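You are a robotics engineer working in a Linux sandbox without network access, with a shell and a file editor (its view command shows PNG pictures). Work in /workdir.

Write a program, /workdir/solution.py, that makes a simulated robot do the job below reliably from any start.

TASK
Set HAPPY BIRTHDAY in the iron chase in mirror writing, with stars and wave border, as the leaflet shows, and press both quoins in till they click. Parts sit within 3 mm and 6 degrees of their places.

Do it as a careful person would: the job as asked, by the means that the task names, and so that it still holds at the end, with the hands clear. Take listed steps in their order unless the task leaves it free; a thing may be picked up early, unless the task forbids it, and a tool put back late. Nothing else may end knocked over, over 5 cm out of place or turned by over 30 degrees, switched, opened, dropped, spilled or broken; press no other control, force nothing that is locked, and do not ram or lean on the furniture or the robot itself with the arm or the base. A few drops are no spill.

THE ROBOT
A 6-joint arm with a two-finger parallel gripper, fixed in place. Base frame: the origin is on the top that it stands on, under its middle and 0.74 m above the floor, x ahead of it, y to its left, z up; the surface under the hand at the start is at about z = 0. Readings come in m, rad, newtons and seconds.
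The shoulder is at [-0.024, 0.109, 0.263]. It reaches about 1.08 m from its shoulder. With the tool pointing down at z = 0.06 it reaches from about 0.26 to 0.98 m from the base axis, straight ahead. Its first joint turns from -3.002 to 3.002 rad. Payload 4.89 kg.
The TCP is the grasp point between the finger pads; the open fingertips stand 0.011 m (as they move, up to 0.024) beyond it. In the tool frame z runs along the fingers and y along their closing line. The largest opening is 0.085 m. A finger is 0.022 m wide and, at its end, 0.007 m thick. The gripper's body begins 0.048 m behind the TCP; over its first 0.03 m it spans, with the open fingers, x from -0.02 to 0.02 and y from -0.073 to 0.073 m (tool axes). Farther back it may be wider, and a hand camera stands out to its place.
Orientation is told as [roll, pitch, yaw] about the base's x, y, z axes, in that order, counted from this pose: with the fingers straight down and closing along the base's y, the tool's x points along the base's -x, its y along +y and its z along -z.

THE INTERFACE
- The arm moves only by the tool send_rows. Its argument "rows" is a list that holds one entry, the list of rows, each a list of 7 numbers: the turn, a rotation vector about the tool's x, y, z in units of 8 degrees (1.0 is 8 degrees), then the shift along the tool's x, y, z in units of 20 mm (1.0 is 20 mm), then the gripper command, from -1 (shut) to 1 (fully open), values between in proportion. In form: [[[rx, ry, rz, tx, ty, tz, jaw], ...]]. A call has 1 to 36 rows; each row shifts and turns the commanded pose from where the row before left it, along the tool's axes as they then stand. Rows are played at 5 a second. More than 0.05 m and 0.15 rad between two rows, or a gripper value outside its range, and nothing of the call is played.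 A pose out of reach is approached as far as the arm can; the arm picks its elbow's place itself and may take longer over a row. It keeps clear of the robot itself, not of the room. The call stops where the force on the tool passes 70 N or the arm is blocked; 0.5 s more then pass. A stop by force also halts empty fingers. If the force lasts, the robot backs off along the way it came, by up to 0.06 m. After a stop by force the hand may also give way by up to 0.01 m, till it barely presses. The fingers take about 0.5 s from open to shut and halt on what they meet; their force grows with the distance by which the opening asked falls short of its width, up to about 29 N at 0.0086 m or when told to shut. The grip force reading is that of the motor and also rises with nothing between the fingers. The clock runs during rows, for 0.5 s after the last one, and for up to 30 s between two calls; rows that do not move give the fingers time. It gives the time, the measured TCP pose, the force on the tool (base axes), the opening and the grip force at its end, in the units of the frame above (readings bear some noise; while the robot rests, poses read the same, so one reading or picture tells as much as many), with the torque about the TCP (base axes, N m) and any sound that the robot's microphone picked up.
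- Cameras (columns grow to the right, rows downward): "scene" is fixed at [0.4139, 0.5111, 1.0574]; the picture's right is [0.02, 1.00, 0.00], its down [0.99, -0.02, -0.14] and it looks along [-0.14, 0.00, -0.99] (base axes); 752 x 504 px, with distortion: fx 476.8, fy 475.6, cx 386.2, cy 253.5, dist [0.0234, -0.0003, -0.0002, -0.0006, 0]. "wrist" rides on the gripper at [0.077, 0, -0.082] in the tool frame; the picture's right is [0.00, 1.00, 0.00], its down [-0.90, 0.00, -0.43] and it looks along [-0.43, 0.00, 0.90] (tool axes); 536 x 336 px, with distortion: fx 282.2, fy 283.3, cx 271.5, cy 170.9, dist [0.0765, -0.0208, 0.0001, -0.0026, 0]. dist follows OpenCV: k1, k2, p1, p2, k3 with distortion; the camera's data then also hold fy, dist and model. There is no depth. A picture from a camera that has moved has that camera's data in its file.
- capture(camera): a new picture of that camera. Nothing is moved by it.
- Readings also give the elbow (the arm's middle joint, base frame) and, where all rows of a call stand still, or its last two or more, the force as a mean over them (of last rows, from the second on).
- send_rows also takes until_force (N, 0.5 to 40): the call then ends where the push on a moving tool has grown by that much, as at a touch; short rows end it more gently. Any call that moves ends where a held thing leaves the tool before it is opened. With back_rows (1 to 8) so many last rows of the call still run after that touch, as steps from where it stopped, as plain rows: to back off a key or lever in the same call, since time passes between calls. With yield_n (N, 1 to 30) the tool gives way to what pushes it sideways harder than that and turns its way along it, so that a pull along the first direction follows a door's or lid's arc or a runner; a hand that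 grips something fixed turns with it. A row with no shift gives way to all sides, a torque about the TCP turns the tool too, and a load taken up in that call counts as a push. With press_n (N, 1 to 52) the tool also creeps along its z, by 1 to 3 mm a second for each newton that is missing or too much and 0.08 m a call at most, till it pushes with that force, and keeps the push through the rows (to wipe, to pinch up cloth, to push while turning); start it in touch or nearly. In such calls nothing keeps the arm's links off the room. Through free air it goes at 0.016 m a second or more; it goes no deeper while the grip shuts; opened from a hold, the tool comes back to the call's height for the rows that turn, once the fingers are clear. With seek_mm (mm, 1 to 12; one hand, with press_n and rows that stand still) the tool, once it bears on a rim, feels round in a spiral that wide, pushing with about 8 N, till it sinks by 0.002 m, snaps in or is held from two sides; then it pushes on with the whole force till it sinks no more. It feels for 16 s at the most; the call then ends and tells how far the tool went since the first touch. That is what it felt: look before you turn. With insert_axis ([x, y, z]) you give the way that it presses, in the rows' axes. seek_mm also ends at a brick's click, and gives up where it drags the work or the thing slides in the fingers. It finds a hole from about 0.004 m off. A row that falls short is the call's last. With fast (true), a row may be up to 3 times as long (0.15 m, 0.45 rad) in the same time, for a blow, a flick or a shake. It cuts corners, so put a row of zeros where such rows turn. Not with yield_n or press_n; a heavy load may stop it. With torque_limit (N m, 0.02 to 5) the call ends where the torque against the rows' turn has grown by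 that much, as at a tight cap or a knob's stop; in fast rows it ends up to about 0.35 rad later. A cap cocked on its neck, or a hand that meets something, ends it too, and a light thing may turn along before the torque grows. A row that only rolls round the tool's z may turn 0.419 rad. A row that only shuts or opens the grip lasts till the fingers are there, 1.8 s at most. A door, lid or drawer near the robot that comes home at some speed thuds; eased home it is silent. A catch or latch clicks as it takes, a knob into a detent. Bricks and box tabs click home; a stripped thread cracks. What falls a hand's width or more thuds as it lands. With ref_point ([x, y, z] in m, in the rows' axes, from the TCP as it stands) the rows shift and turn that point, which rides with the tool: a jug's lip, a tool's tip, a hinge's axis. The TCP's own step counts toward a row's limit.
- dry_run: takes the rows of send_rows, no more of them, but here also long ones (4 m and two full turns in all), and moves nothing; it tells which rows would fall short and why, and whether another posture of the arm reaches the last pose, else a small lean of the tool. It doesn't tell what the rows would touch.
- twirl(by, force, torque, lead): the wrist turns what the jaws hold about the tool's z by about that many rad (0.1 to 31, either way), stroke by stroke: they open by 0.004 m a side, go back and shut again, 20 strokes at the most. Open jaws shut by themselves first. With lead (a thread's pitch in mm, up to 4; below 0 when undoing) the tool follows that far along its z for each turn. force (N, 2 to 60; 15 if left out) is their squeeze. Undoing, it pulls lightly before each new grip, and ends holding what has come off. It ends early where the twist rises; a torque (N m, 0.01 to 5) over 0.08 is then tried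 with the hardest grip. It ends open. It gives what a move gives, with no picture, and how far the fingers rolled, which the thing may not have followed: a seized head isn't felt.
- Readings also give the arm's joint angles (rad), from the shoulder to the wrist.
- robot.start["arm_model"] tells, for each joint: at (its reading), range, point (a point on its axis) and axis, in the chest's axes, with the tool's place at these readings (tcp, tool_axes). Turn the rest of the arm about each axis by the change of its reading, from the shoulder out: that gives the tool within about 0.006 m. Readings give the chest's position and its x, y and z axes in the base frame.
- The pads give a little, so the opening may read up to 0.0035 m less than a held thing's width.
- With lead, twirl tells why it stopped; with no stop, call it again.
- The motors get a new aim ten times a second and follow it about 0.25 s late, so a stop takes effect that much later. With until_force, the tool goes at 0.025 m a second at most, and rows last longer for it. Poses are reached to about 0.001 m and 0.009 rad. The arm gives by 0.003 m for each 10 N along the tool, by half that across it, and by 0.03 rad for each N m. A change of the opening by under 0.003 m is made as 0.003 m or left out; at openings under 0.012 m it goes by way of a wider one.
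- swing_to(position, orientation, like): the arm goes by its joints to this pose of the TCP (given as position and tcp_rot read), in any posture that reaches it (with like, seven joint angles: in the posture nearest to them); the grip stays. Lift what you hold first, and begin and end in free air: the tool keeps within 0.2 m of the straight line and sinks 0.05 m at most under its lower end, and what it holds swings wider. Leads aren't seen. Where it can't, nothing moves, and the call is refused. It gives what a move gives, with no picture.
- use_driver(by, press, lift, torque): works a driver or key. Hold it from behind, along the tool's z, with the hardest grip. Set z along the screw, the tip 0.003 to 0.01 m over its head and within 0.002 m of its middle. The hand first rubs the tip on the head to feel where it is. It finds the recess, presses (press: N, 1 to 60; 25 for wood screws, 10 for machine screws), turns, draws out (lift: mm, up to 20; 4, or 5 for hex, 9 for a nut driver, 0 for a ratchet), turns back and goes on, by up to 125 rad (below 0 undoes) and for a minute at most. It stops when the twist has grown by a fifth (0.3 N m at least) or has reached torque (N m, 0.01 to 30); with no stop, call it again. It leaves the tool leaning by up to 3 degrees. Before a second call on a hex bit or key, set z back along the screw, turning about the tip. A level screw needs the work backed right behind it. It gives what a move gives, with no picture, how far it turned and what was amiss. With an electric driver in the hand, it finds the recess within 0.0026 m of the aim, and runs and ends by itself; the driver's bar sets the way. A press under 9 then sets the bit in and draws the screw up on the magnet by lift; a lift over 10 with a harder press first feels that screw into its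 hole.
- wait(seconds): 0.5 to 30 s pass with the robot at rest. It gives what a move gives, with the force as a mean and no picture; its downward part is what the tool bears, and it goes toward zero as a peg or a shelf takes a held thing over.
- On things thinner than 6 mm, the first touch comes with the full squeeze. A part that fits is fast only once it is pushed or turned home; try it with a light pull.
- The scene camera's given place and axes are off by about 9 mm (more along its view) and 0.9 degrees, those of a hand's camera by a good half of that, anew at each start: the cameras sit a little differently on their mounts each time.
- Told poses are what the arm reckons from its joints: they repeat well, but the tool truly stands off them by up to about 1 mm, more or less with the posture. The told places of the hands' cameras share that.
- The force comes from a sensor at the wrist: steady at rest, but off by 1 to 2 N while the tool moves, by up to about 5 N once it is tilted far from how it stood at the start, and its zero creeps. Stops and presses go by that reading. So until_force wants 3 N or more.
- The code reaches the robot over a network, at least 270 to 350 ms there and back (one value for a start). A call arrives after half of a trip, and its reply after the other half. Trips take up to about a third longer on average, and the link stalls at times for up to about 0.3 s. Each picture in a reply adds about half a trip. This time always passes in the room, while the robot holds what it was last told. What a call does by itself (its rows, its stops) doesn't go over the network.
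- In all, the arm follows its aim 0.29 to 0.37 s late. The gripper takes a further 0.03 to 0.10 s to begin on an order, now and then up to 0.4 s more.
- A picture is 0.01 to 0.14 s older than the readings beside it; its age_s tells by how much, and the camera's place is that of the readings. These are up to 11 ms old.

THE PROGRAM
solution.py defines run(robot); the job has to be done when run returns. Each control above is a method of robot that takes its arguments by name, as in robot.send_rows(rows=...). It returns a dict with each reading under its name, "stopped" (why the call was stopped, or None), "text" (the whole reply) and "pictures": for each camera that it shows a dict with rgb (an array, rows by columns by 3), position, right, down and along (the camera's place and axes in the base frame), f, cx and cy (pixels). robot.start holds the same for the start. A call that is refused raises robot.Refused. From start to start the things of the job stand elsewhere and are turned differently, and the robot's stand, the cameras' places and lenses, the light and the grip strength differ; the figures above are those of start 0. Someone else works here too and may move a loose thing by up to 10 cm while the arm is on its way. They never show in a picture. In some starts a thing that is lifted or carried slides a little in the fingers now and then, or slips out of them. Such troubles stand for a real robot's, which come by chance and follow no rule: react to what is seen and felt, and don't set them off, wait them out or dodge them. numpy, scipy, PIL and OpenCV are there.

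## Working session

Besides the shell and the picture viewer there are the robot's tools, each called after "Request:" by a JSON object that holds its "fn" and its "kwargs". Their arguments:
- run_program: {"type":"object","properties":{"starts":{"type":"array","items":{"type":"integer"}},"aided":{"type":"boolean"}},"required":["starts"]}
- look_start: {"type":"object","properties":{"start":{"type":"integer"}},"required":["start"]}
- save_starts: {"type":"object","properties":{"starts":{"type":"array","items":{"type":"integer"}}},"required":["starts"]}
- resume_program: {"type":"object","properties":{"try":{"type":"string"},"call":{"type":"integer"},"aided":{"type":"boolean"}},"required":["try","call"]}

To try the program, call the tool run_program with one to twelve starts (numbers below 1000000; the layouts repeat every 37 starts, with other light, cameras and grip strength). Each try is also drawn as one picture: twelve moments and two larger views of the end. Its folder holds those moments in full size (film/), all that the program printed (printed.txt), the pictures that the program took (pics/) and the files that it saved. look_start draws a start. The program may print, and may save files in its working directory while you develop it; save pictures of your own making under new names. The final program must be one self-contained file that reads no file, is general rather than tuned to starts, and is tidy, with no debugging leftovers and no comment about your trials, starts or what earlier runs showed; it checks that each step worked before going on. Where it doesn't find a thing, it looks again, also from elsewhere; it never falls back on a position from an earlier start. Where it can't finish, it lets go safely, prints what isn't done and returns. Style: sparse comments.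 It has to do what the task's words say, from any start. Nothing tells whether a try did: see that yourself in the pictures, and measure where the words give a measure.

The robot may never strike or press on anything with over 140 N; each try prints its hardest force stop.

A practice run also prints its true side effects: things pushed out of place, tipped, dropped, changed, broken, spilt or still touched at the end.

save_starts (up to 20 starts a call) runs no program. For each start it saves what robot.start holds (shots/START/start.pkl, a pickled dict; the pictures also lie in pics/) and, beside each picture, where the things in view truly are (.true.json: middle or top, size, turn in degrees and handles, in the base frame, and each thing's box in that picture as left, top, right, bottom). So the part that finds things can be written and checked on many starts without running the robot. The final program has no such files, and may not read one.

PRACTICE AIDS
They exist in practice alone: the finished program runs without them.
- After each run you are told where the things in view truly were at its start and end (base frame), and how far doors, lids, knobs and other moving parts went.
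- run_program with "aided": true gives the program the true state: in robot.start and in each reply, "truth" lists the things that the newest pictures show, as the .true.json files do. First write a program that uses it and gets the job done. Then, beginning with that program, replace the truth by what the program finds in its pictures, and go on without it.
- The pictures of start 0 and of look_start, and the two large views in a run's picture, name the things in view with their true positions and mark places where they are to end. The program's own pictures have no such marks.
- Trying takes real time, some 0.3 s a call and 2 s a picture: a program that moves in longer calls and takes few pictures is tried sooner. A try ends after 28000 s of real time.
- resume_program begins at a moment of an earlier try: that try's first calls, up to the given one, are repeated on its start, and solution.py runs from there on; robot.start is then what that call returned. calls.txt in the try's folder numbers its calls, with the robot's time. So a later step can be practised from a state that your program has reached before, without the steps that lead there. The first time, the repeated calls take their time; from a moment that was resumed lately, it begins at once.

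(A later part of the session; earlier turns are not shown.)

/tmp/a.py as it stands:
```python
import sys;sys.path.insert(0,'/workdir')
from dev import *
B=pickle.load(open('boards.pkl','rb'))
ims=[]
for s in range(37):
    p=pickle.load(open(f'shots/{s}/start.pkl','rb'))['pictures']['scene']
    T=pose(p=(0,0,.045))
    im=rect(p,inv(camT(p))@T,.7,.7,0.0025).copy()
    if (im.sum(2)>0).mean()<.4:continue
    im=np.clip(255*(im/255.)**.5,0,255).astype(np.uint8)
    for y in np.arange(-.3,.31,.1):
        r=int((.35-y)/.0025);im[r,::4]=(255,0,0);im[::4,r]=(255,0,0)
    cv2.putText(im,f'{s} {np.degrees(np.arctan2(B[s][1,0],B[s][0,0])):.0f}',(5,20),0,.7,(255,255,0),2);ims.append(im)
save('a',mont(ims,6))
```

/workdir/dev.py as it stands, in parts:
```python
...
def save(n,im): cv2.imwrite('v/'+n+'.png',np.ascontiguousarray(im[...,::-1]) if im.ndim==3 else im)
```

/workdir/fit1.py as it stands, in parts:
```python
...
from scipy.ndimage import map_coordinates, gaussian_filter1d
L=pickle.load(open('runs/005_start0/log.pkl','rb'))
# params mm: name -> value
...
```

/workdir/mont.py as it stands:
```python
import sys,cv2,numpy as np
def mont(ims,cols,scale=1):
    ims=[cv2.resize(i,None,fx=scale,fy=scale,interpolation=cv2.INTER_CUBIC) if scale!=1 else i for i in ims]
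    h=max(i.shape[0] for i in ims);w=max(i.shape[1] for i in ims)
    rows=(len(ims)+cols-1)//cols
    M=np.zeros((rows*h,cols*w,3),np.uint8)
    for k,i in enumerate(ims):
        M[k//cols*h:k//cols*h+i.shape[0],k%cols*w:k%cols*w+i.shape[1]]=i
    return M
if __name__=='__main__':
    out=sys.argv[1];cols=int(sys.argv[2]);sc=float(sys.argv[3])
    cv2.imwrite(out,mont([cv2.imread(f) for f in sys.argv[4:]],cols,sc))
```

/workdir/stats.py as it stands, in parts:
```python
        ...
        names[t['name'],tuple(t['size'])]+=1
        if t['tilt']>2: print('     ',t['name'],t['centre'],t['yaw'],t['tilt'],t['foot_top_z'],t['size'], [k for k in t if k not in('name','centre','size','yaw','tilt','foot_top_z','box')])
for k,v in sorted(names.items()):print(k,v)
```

View /workdir/v/a.png

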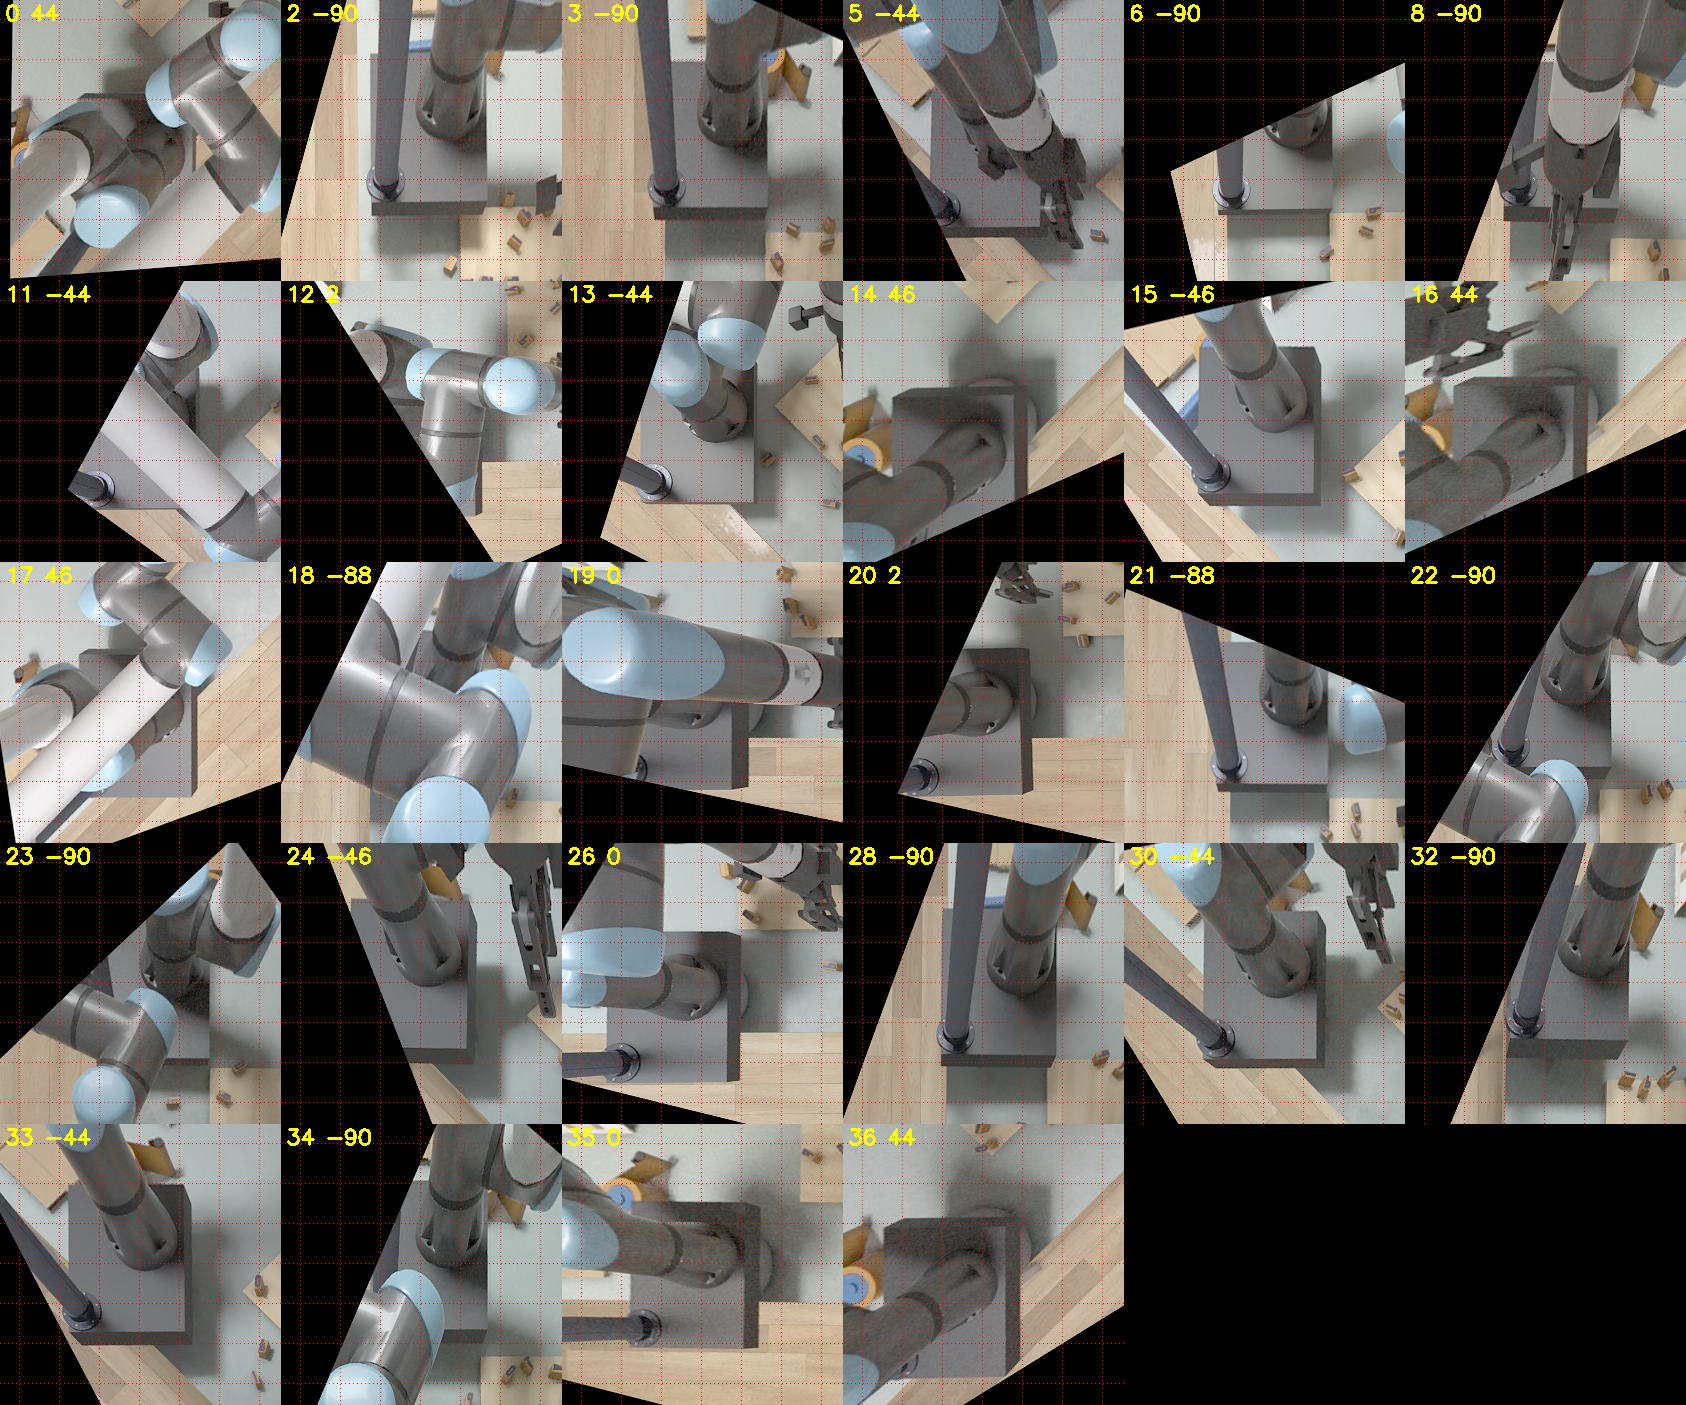

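```bash
cd /workdir; sed -i 's/pose(p=(0,0,.045))/pose(p=(0,0,.1))/; s/for s in range(37)/for s in (2,3,5,6,13,14,15,16,20,21,26,28,30,33,35,36,32,24)/' /tmp/a.py; python3 /tmp/a.py
```

```text
(no output)
```

View /workdir/v/a.png

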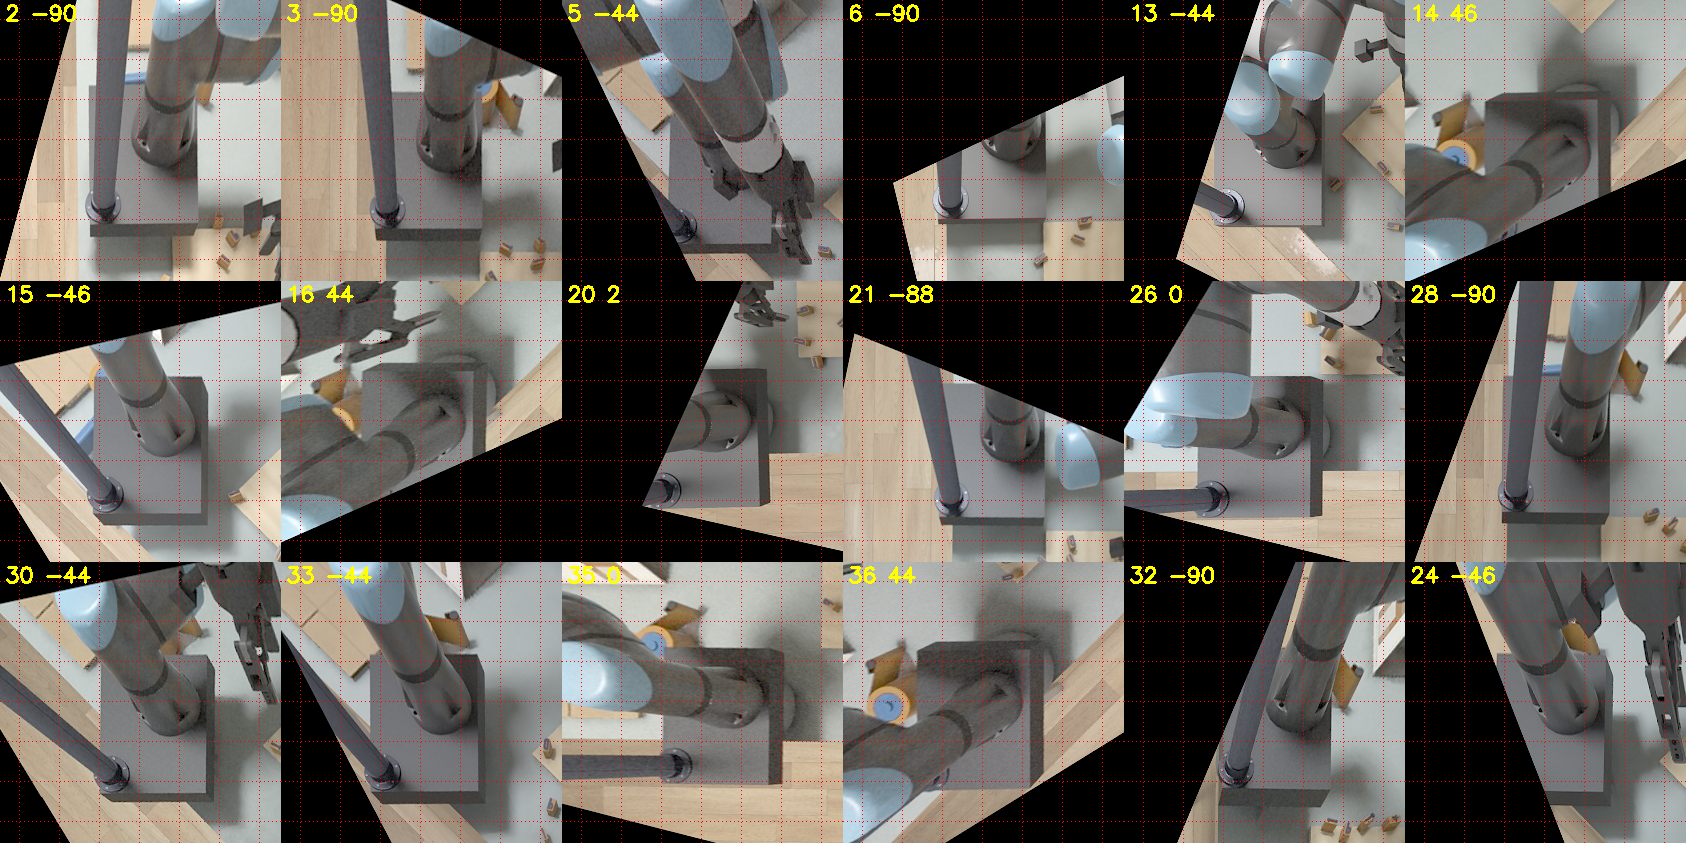

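```bash
cd /workdir
cat > /tmp/a.py <<'E'
import sys;sys.path.insert(0,'/workdir')
from dev import *
ims=[]
for s in (1,4,9,25,31,36):
    st,Bb,log=pickle.load(open(f'runs/007_start{s}/log.pkl','rb'))
    sv=[l for l in log if l[0]=='survey']
    for l in (sv[1],sv[6],sv[8]): ims.append(l[2]['rgb'])
save('a',mont(ims,3))
E
python3 /tmp/a.py
```

```text
(no output)
```

View /workdir/v/a.png

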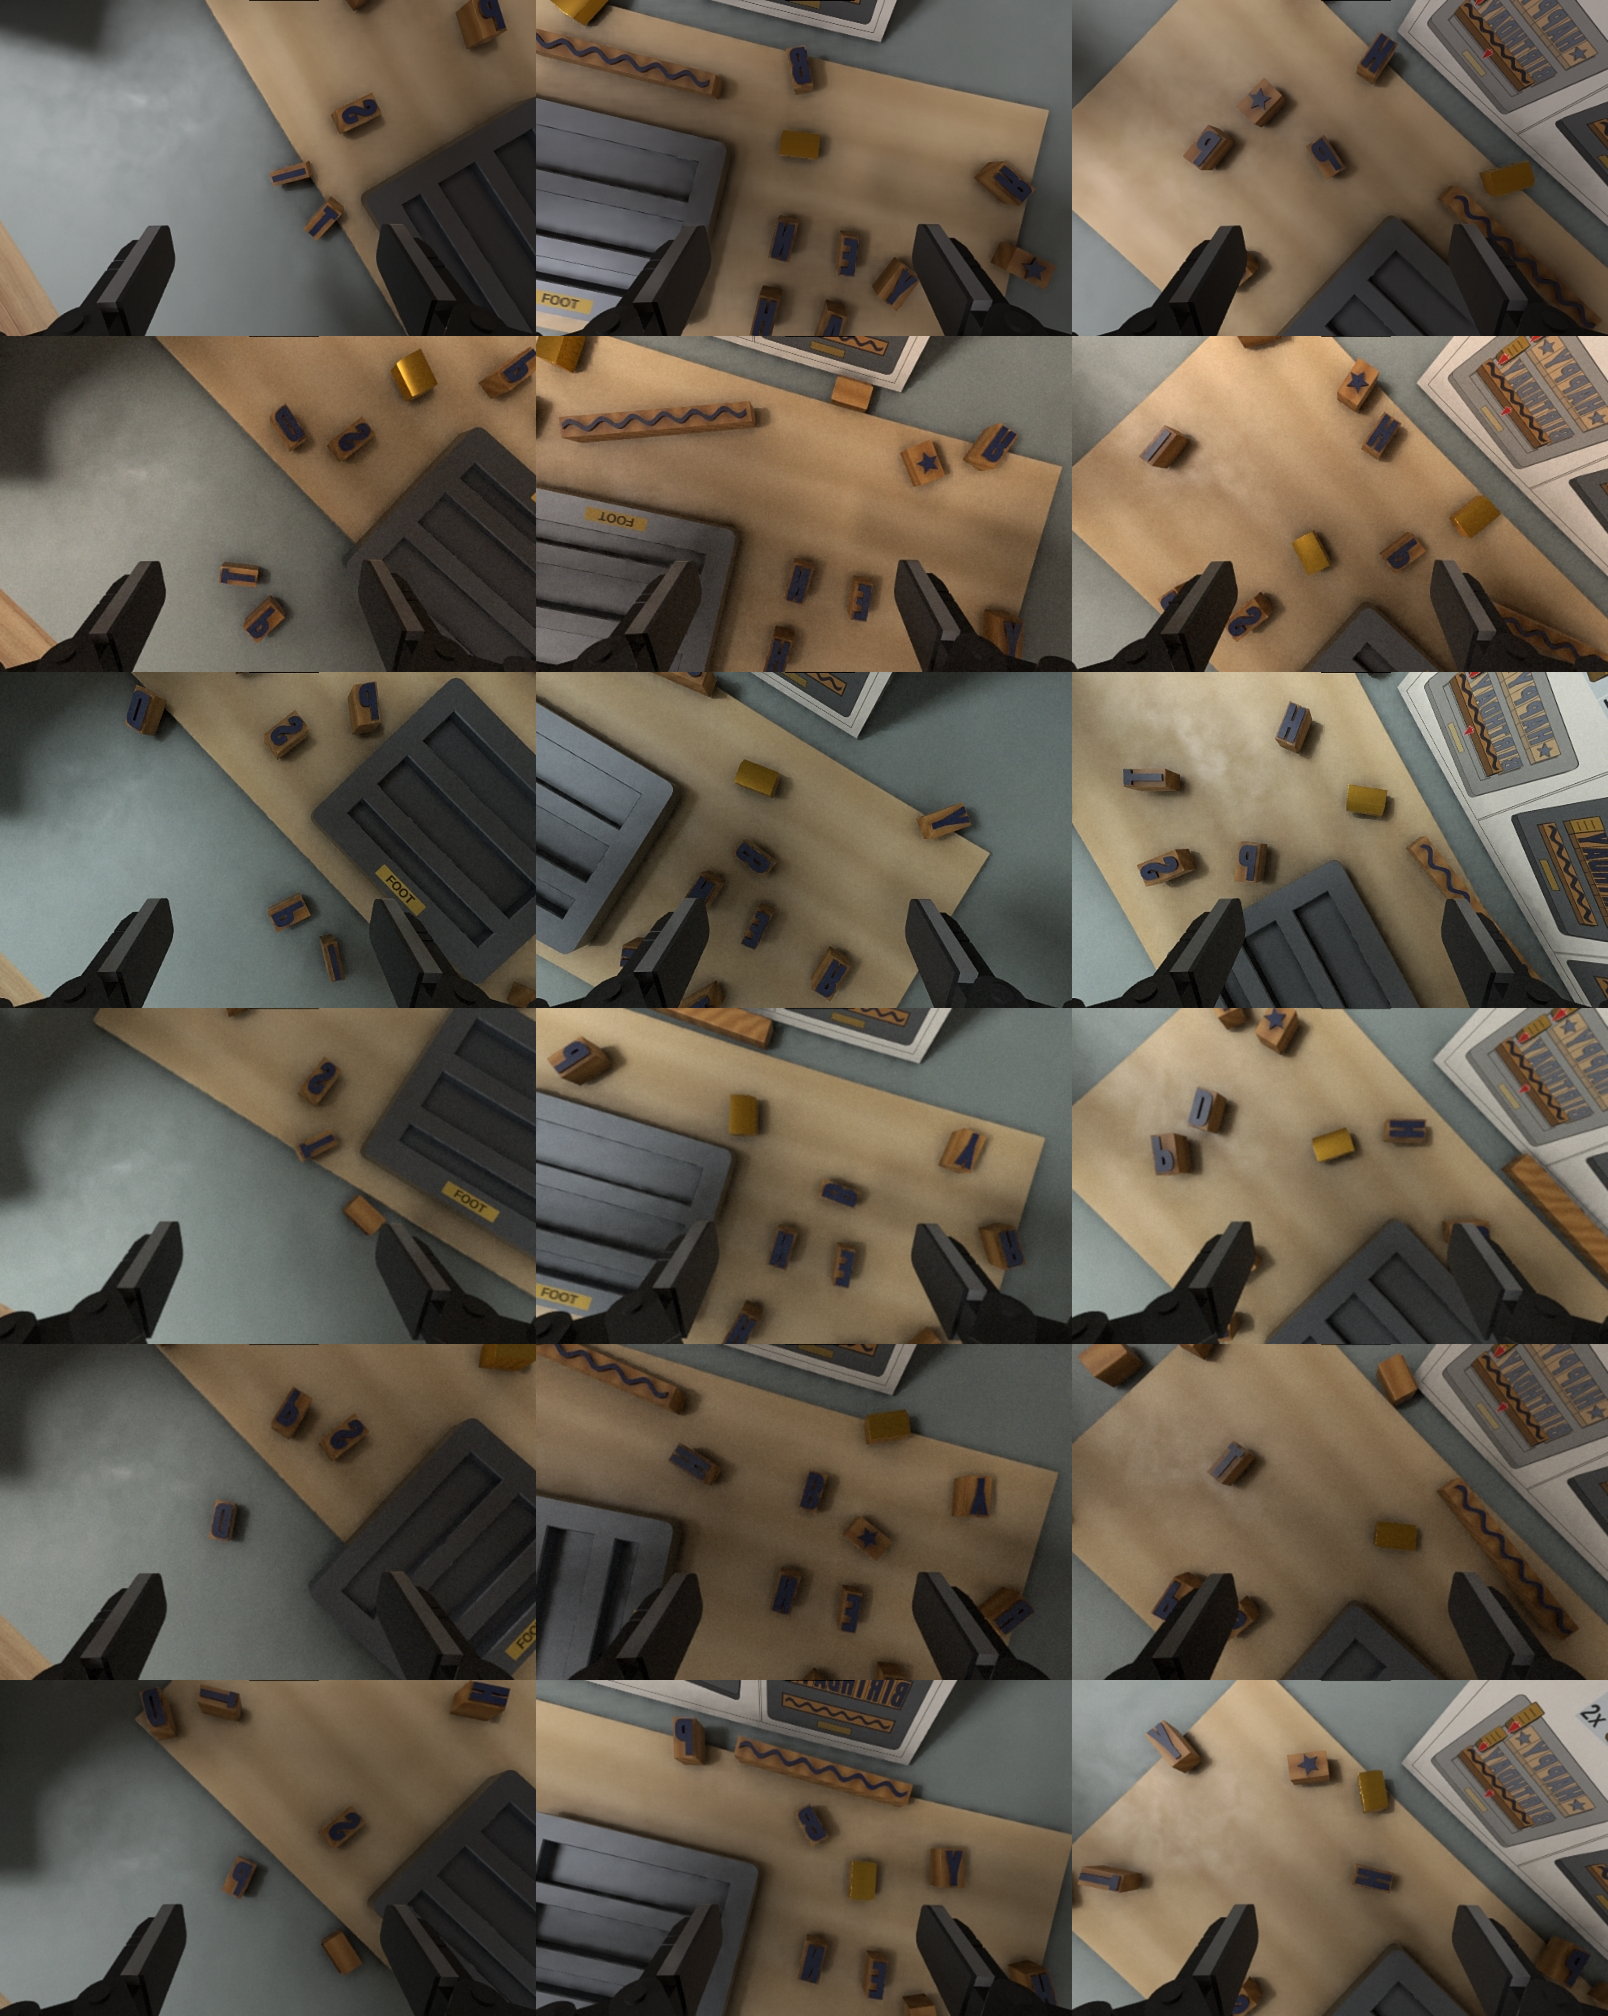

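```bash
cd /workdir; cat > /tmp/a.py <<'E'
import sys;sys.path.insert(0,'/workdir')
from dev import *
ims=[]
for s in (1,4,9,25,31,36):
    st,Bb,log=pickle.load(open(f'runs/007_start{s}/log.pkl','rb'))
    sv=[l for l in log if l[0][:3] in('top','obl')]
    for l in sv[:8]:
        im=cv2.resize(l[2]['rgb'][171-55:171+55,271-55:271+55],None,fx=2,fy=2,interpolation=cv2.INTER_CUBIC)
        im=np.clip(im*(210/np.percentile(im,98)),0,255).astype(np.uint8)
        cv2.putText(im,l[0].replace('letter ','').replace(' block',''),(2,14),0,.5,(255,255,0),1);ims.append(im)
save('a',mont(ims,8))
log=pickle.load(open('runs/005_start0/log.pkl','rb'))
ims=[]
for l in log[28:46]:
    im=cv2.resize(l[2]['rgb'][171-60:171+60,271-60:271+60],None,fx=2.5,fy=2.5,interpolation=cv2.INTER_CUBIC)
    im=np.clip(im*(210/np.percentile(im,98)),0,255).astype(np.uint8)
    cv2.putText(im,str(l[0])[:30],(2,14),0,.5,(255,255,0),1);ims.append(im)
save('b',mont(ims,6))
E
python3 /tmp/a.py
```

```text
(no output)
```

View /workdir/v/a.png

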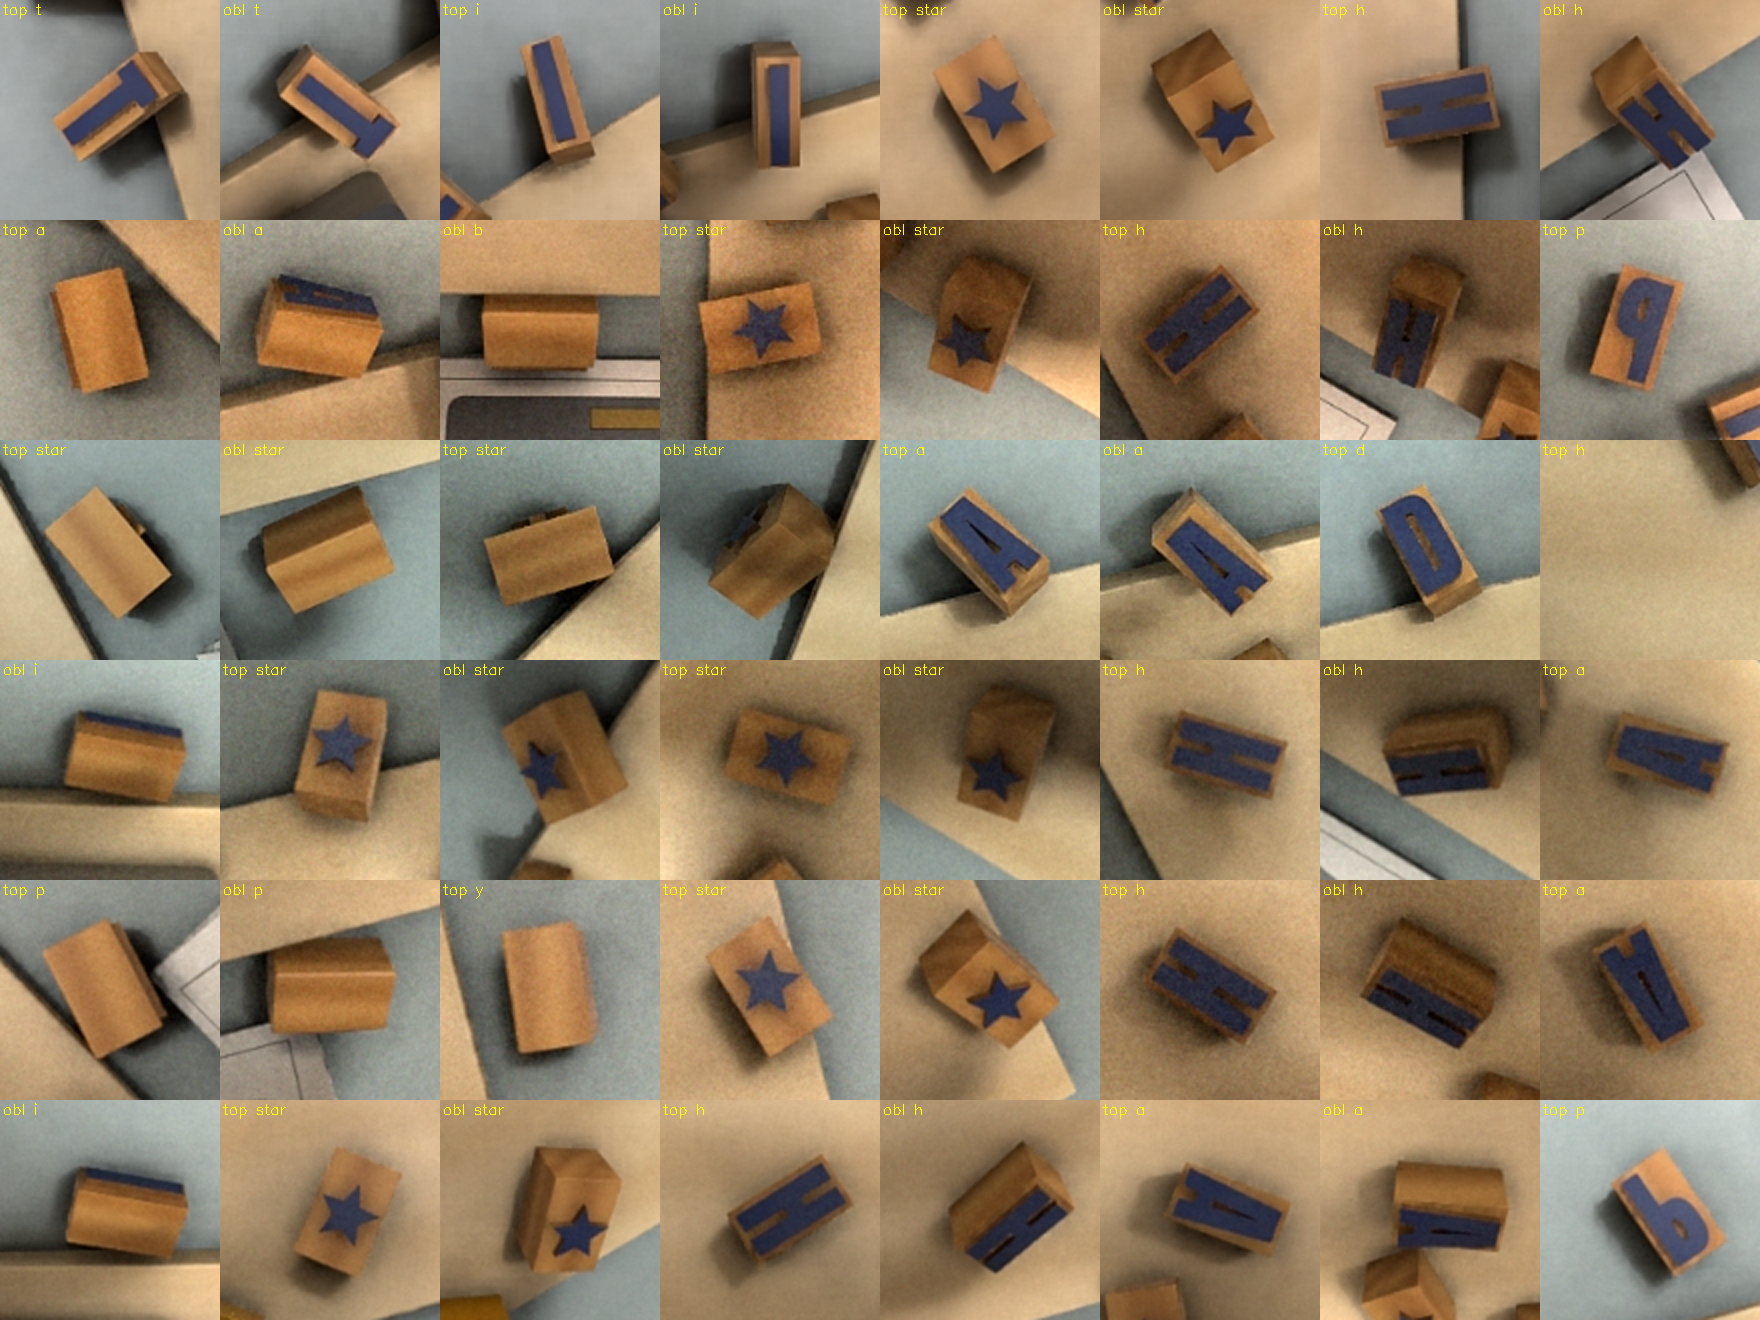

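View /workdir/v/b.png

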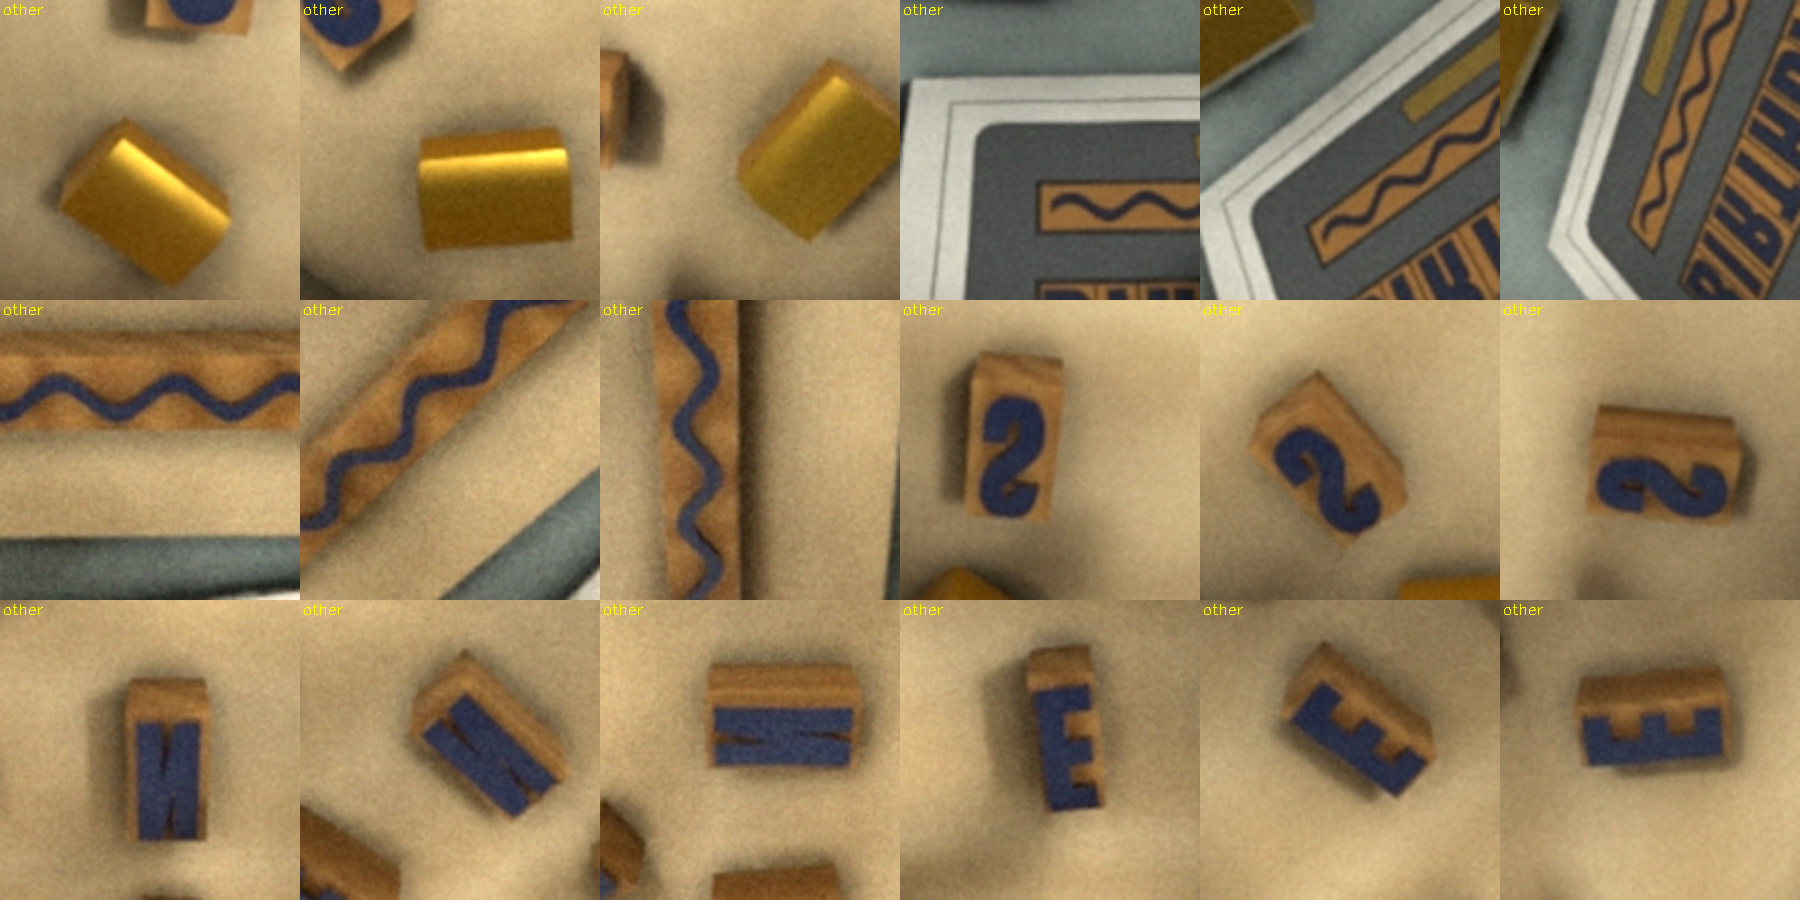

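```bash
cd /workdir; cat > /tmp/a.py <<'E'
import sys;sys.path.insert(0,'/workdir')
from dev import *
ims=[]
for s in (1,4,5,9,25,31,36,2,6,8,15,22):
    st,Bb,log=pickle.load(open(f'runs/007_start{s}/log.pkl','rb'))
    seen={}
    for tag,state,pic,tr in log:
        for t in tr or []:
            if 'quoin' in t['name'] or 'wave' in t['name']: seen[(t['name'],tuple(np.round(t['centre'],2)))]=t
    for t in seen.values():print(s,t['name'],t['centre'],t['yaw'],t['tilt'],t['foot_top_z'],t['size'])
    for tag,state,pic,tr in log:
        if tag!='q':continue
        im=np.log(cv2.GaussianBlur(pic['rgb'],(0,0),1.5).astype(float)+4)
        m=((im[...,1]-im[...,2]>1.15)).astype(np.uint8)
        n,lab,stt,cen=cv2.connectedComponentsWithStats(m)
        for i in range(1,n):
            x,y=cen[i].astype(int)
            if stt[i,4]>900 and 45<x<490 and 45<y<290:
                c=cv2.resize(pic['rgb'][y-45:y+45,x-45:x+45],None,fx=3,fy=3,interpolation=cv2.INTER_CUBIC)
                c=np.clip(c*(210/np.percentile(c,98)),0,255).astype(np.uint8)
                cv2.putText(c,str(s),(2,14),0,.5,(255,255,0),1);ims.append(c)
save('a',mont(ims[:24],6))
E
python3 /tmp/a.py
```

```text
9 wave border [0.049, 0.67, 0.021] -126.0 0 [0.009, 0.032] [0.156, 0.017, 0.023]
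```

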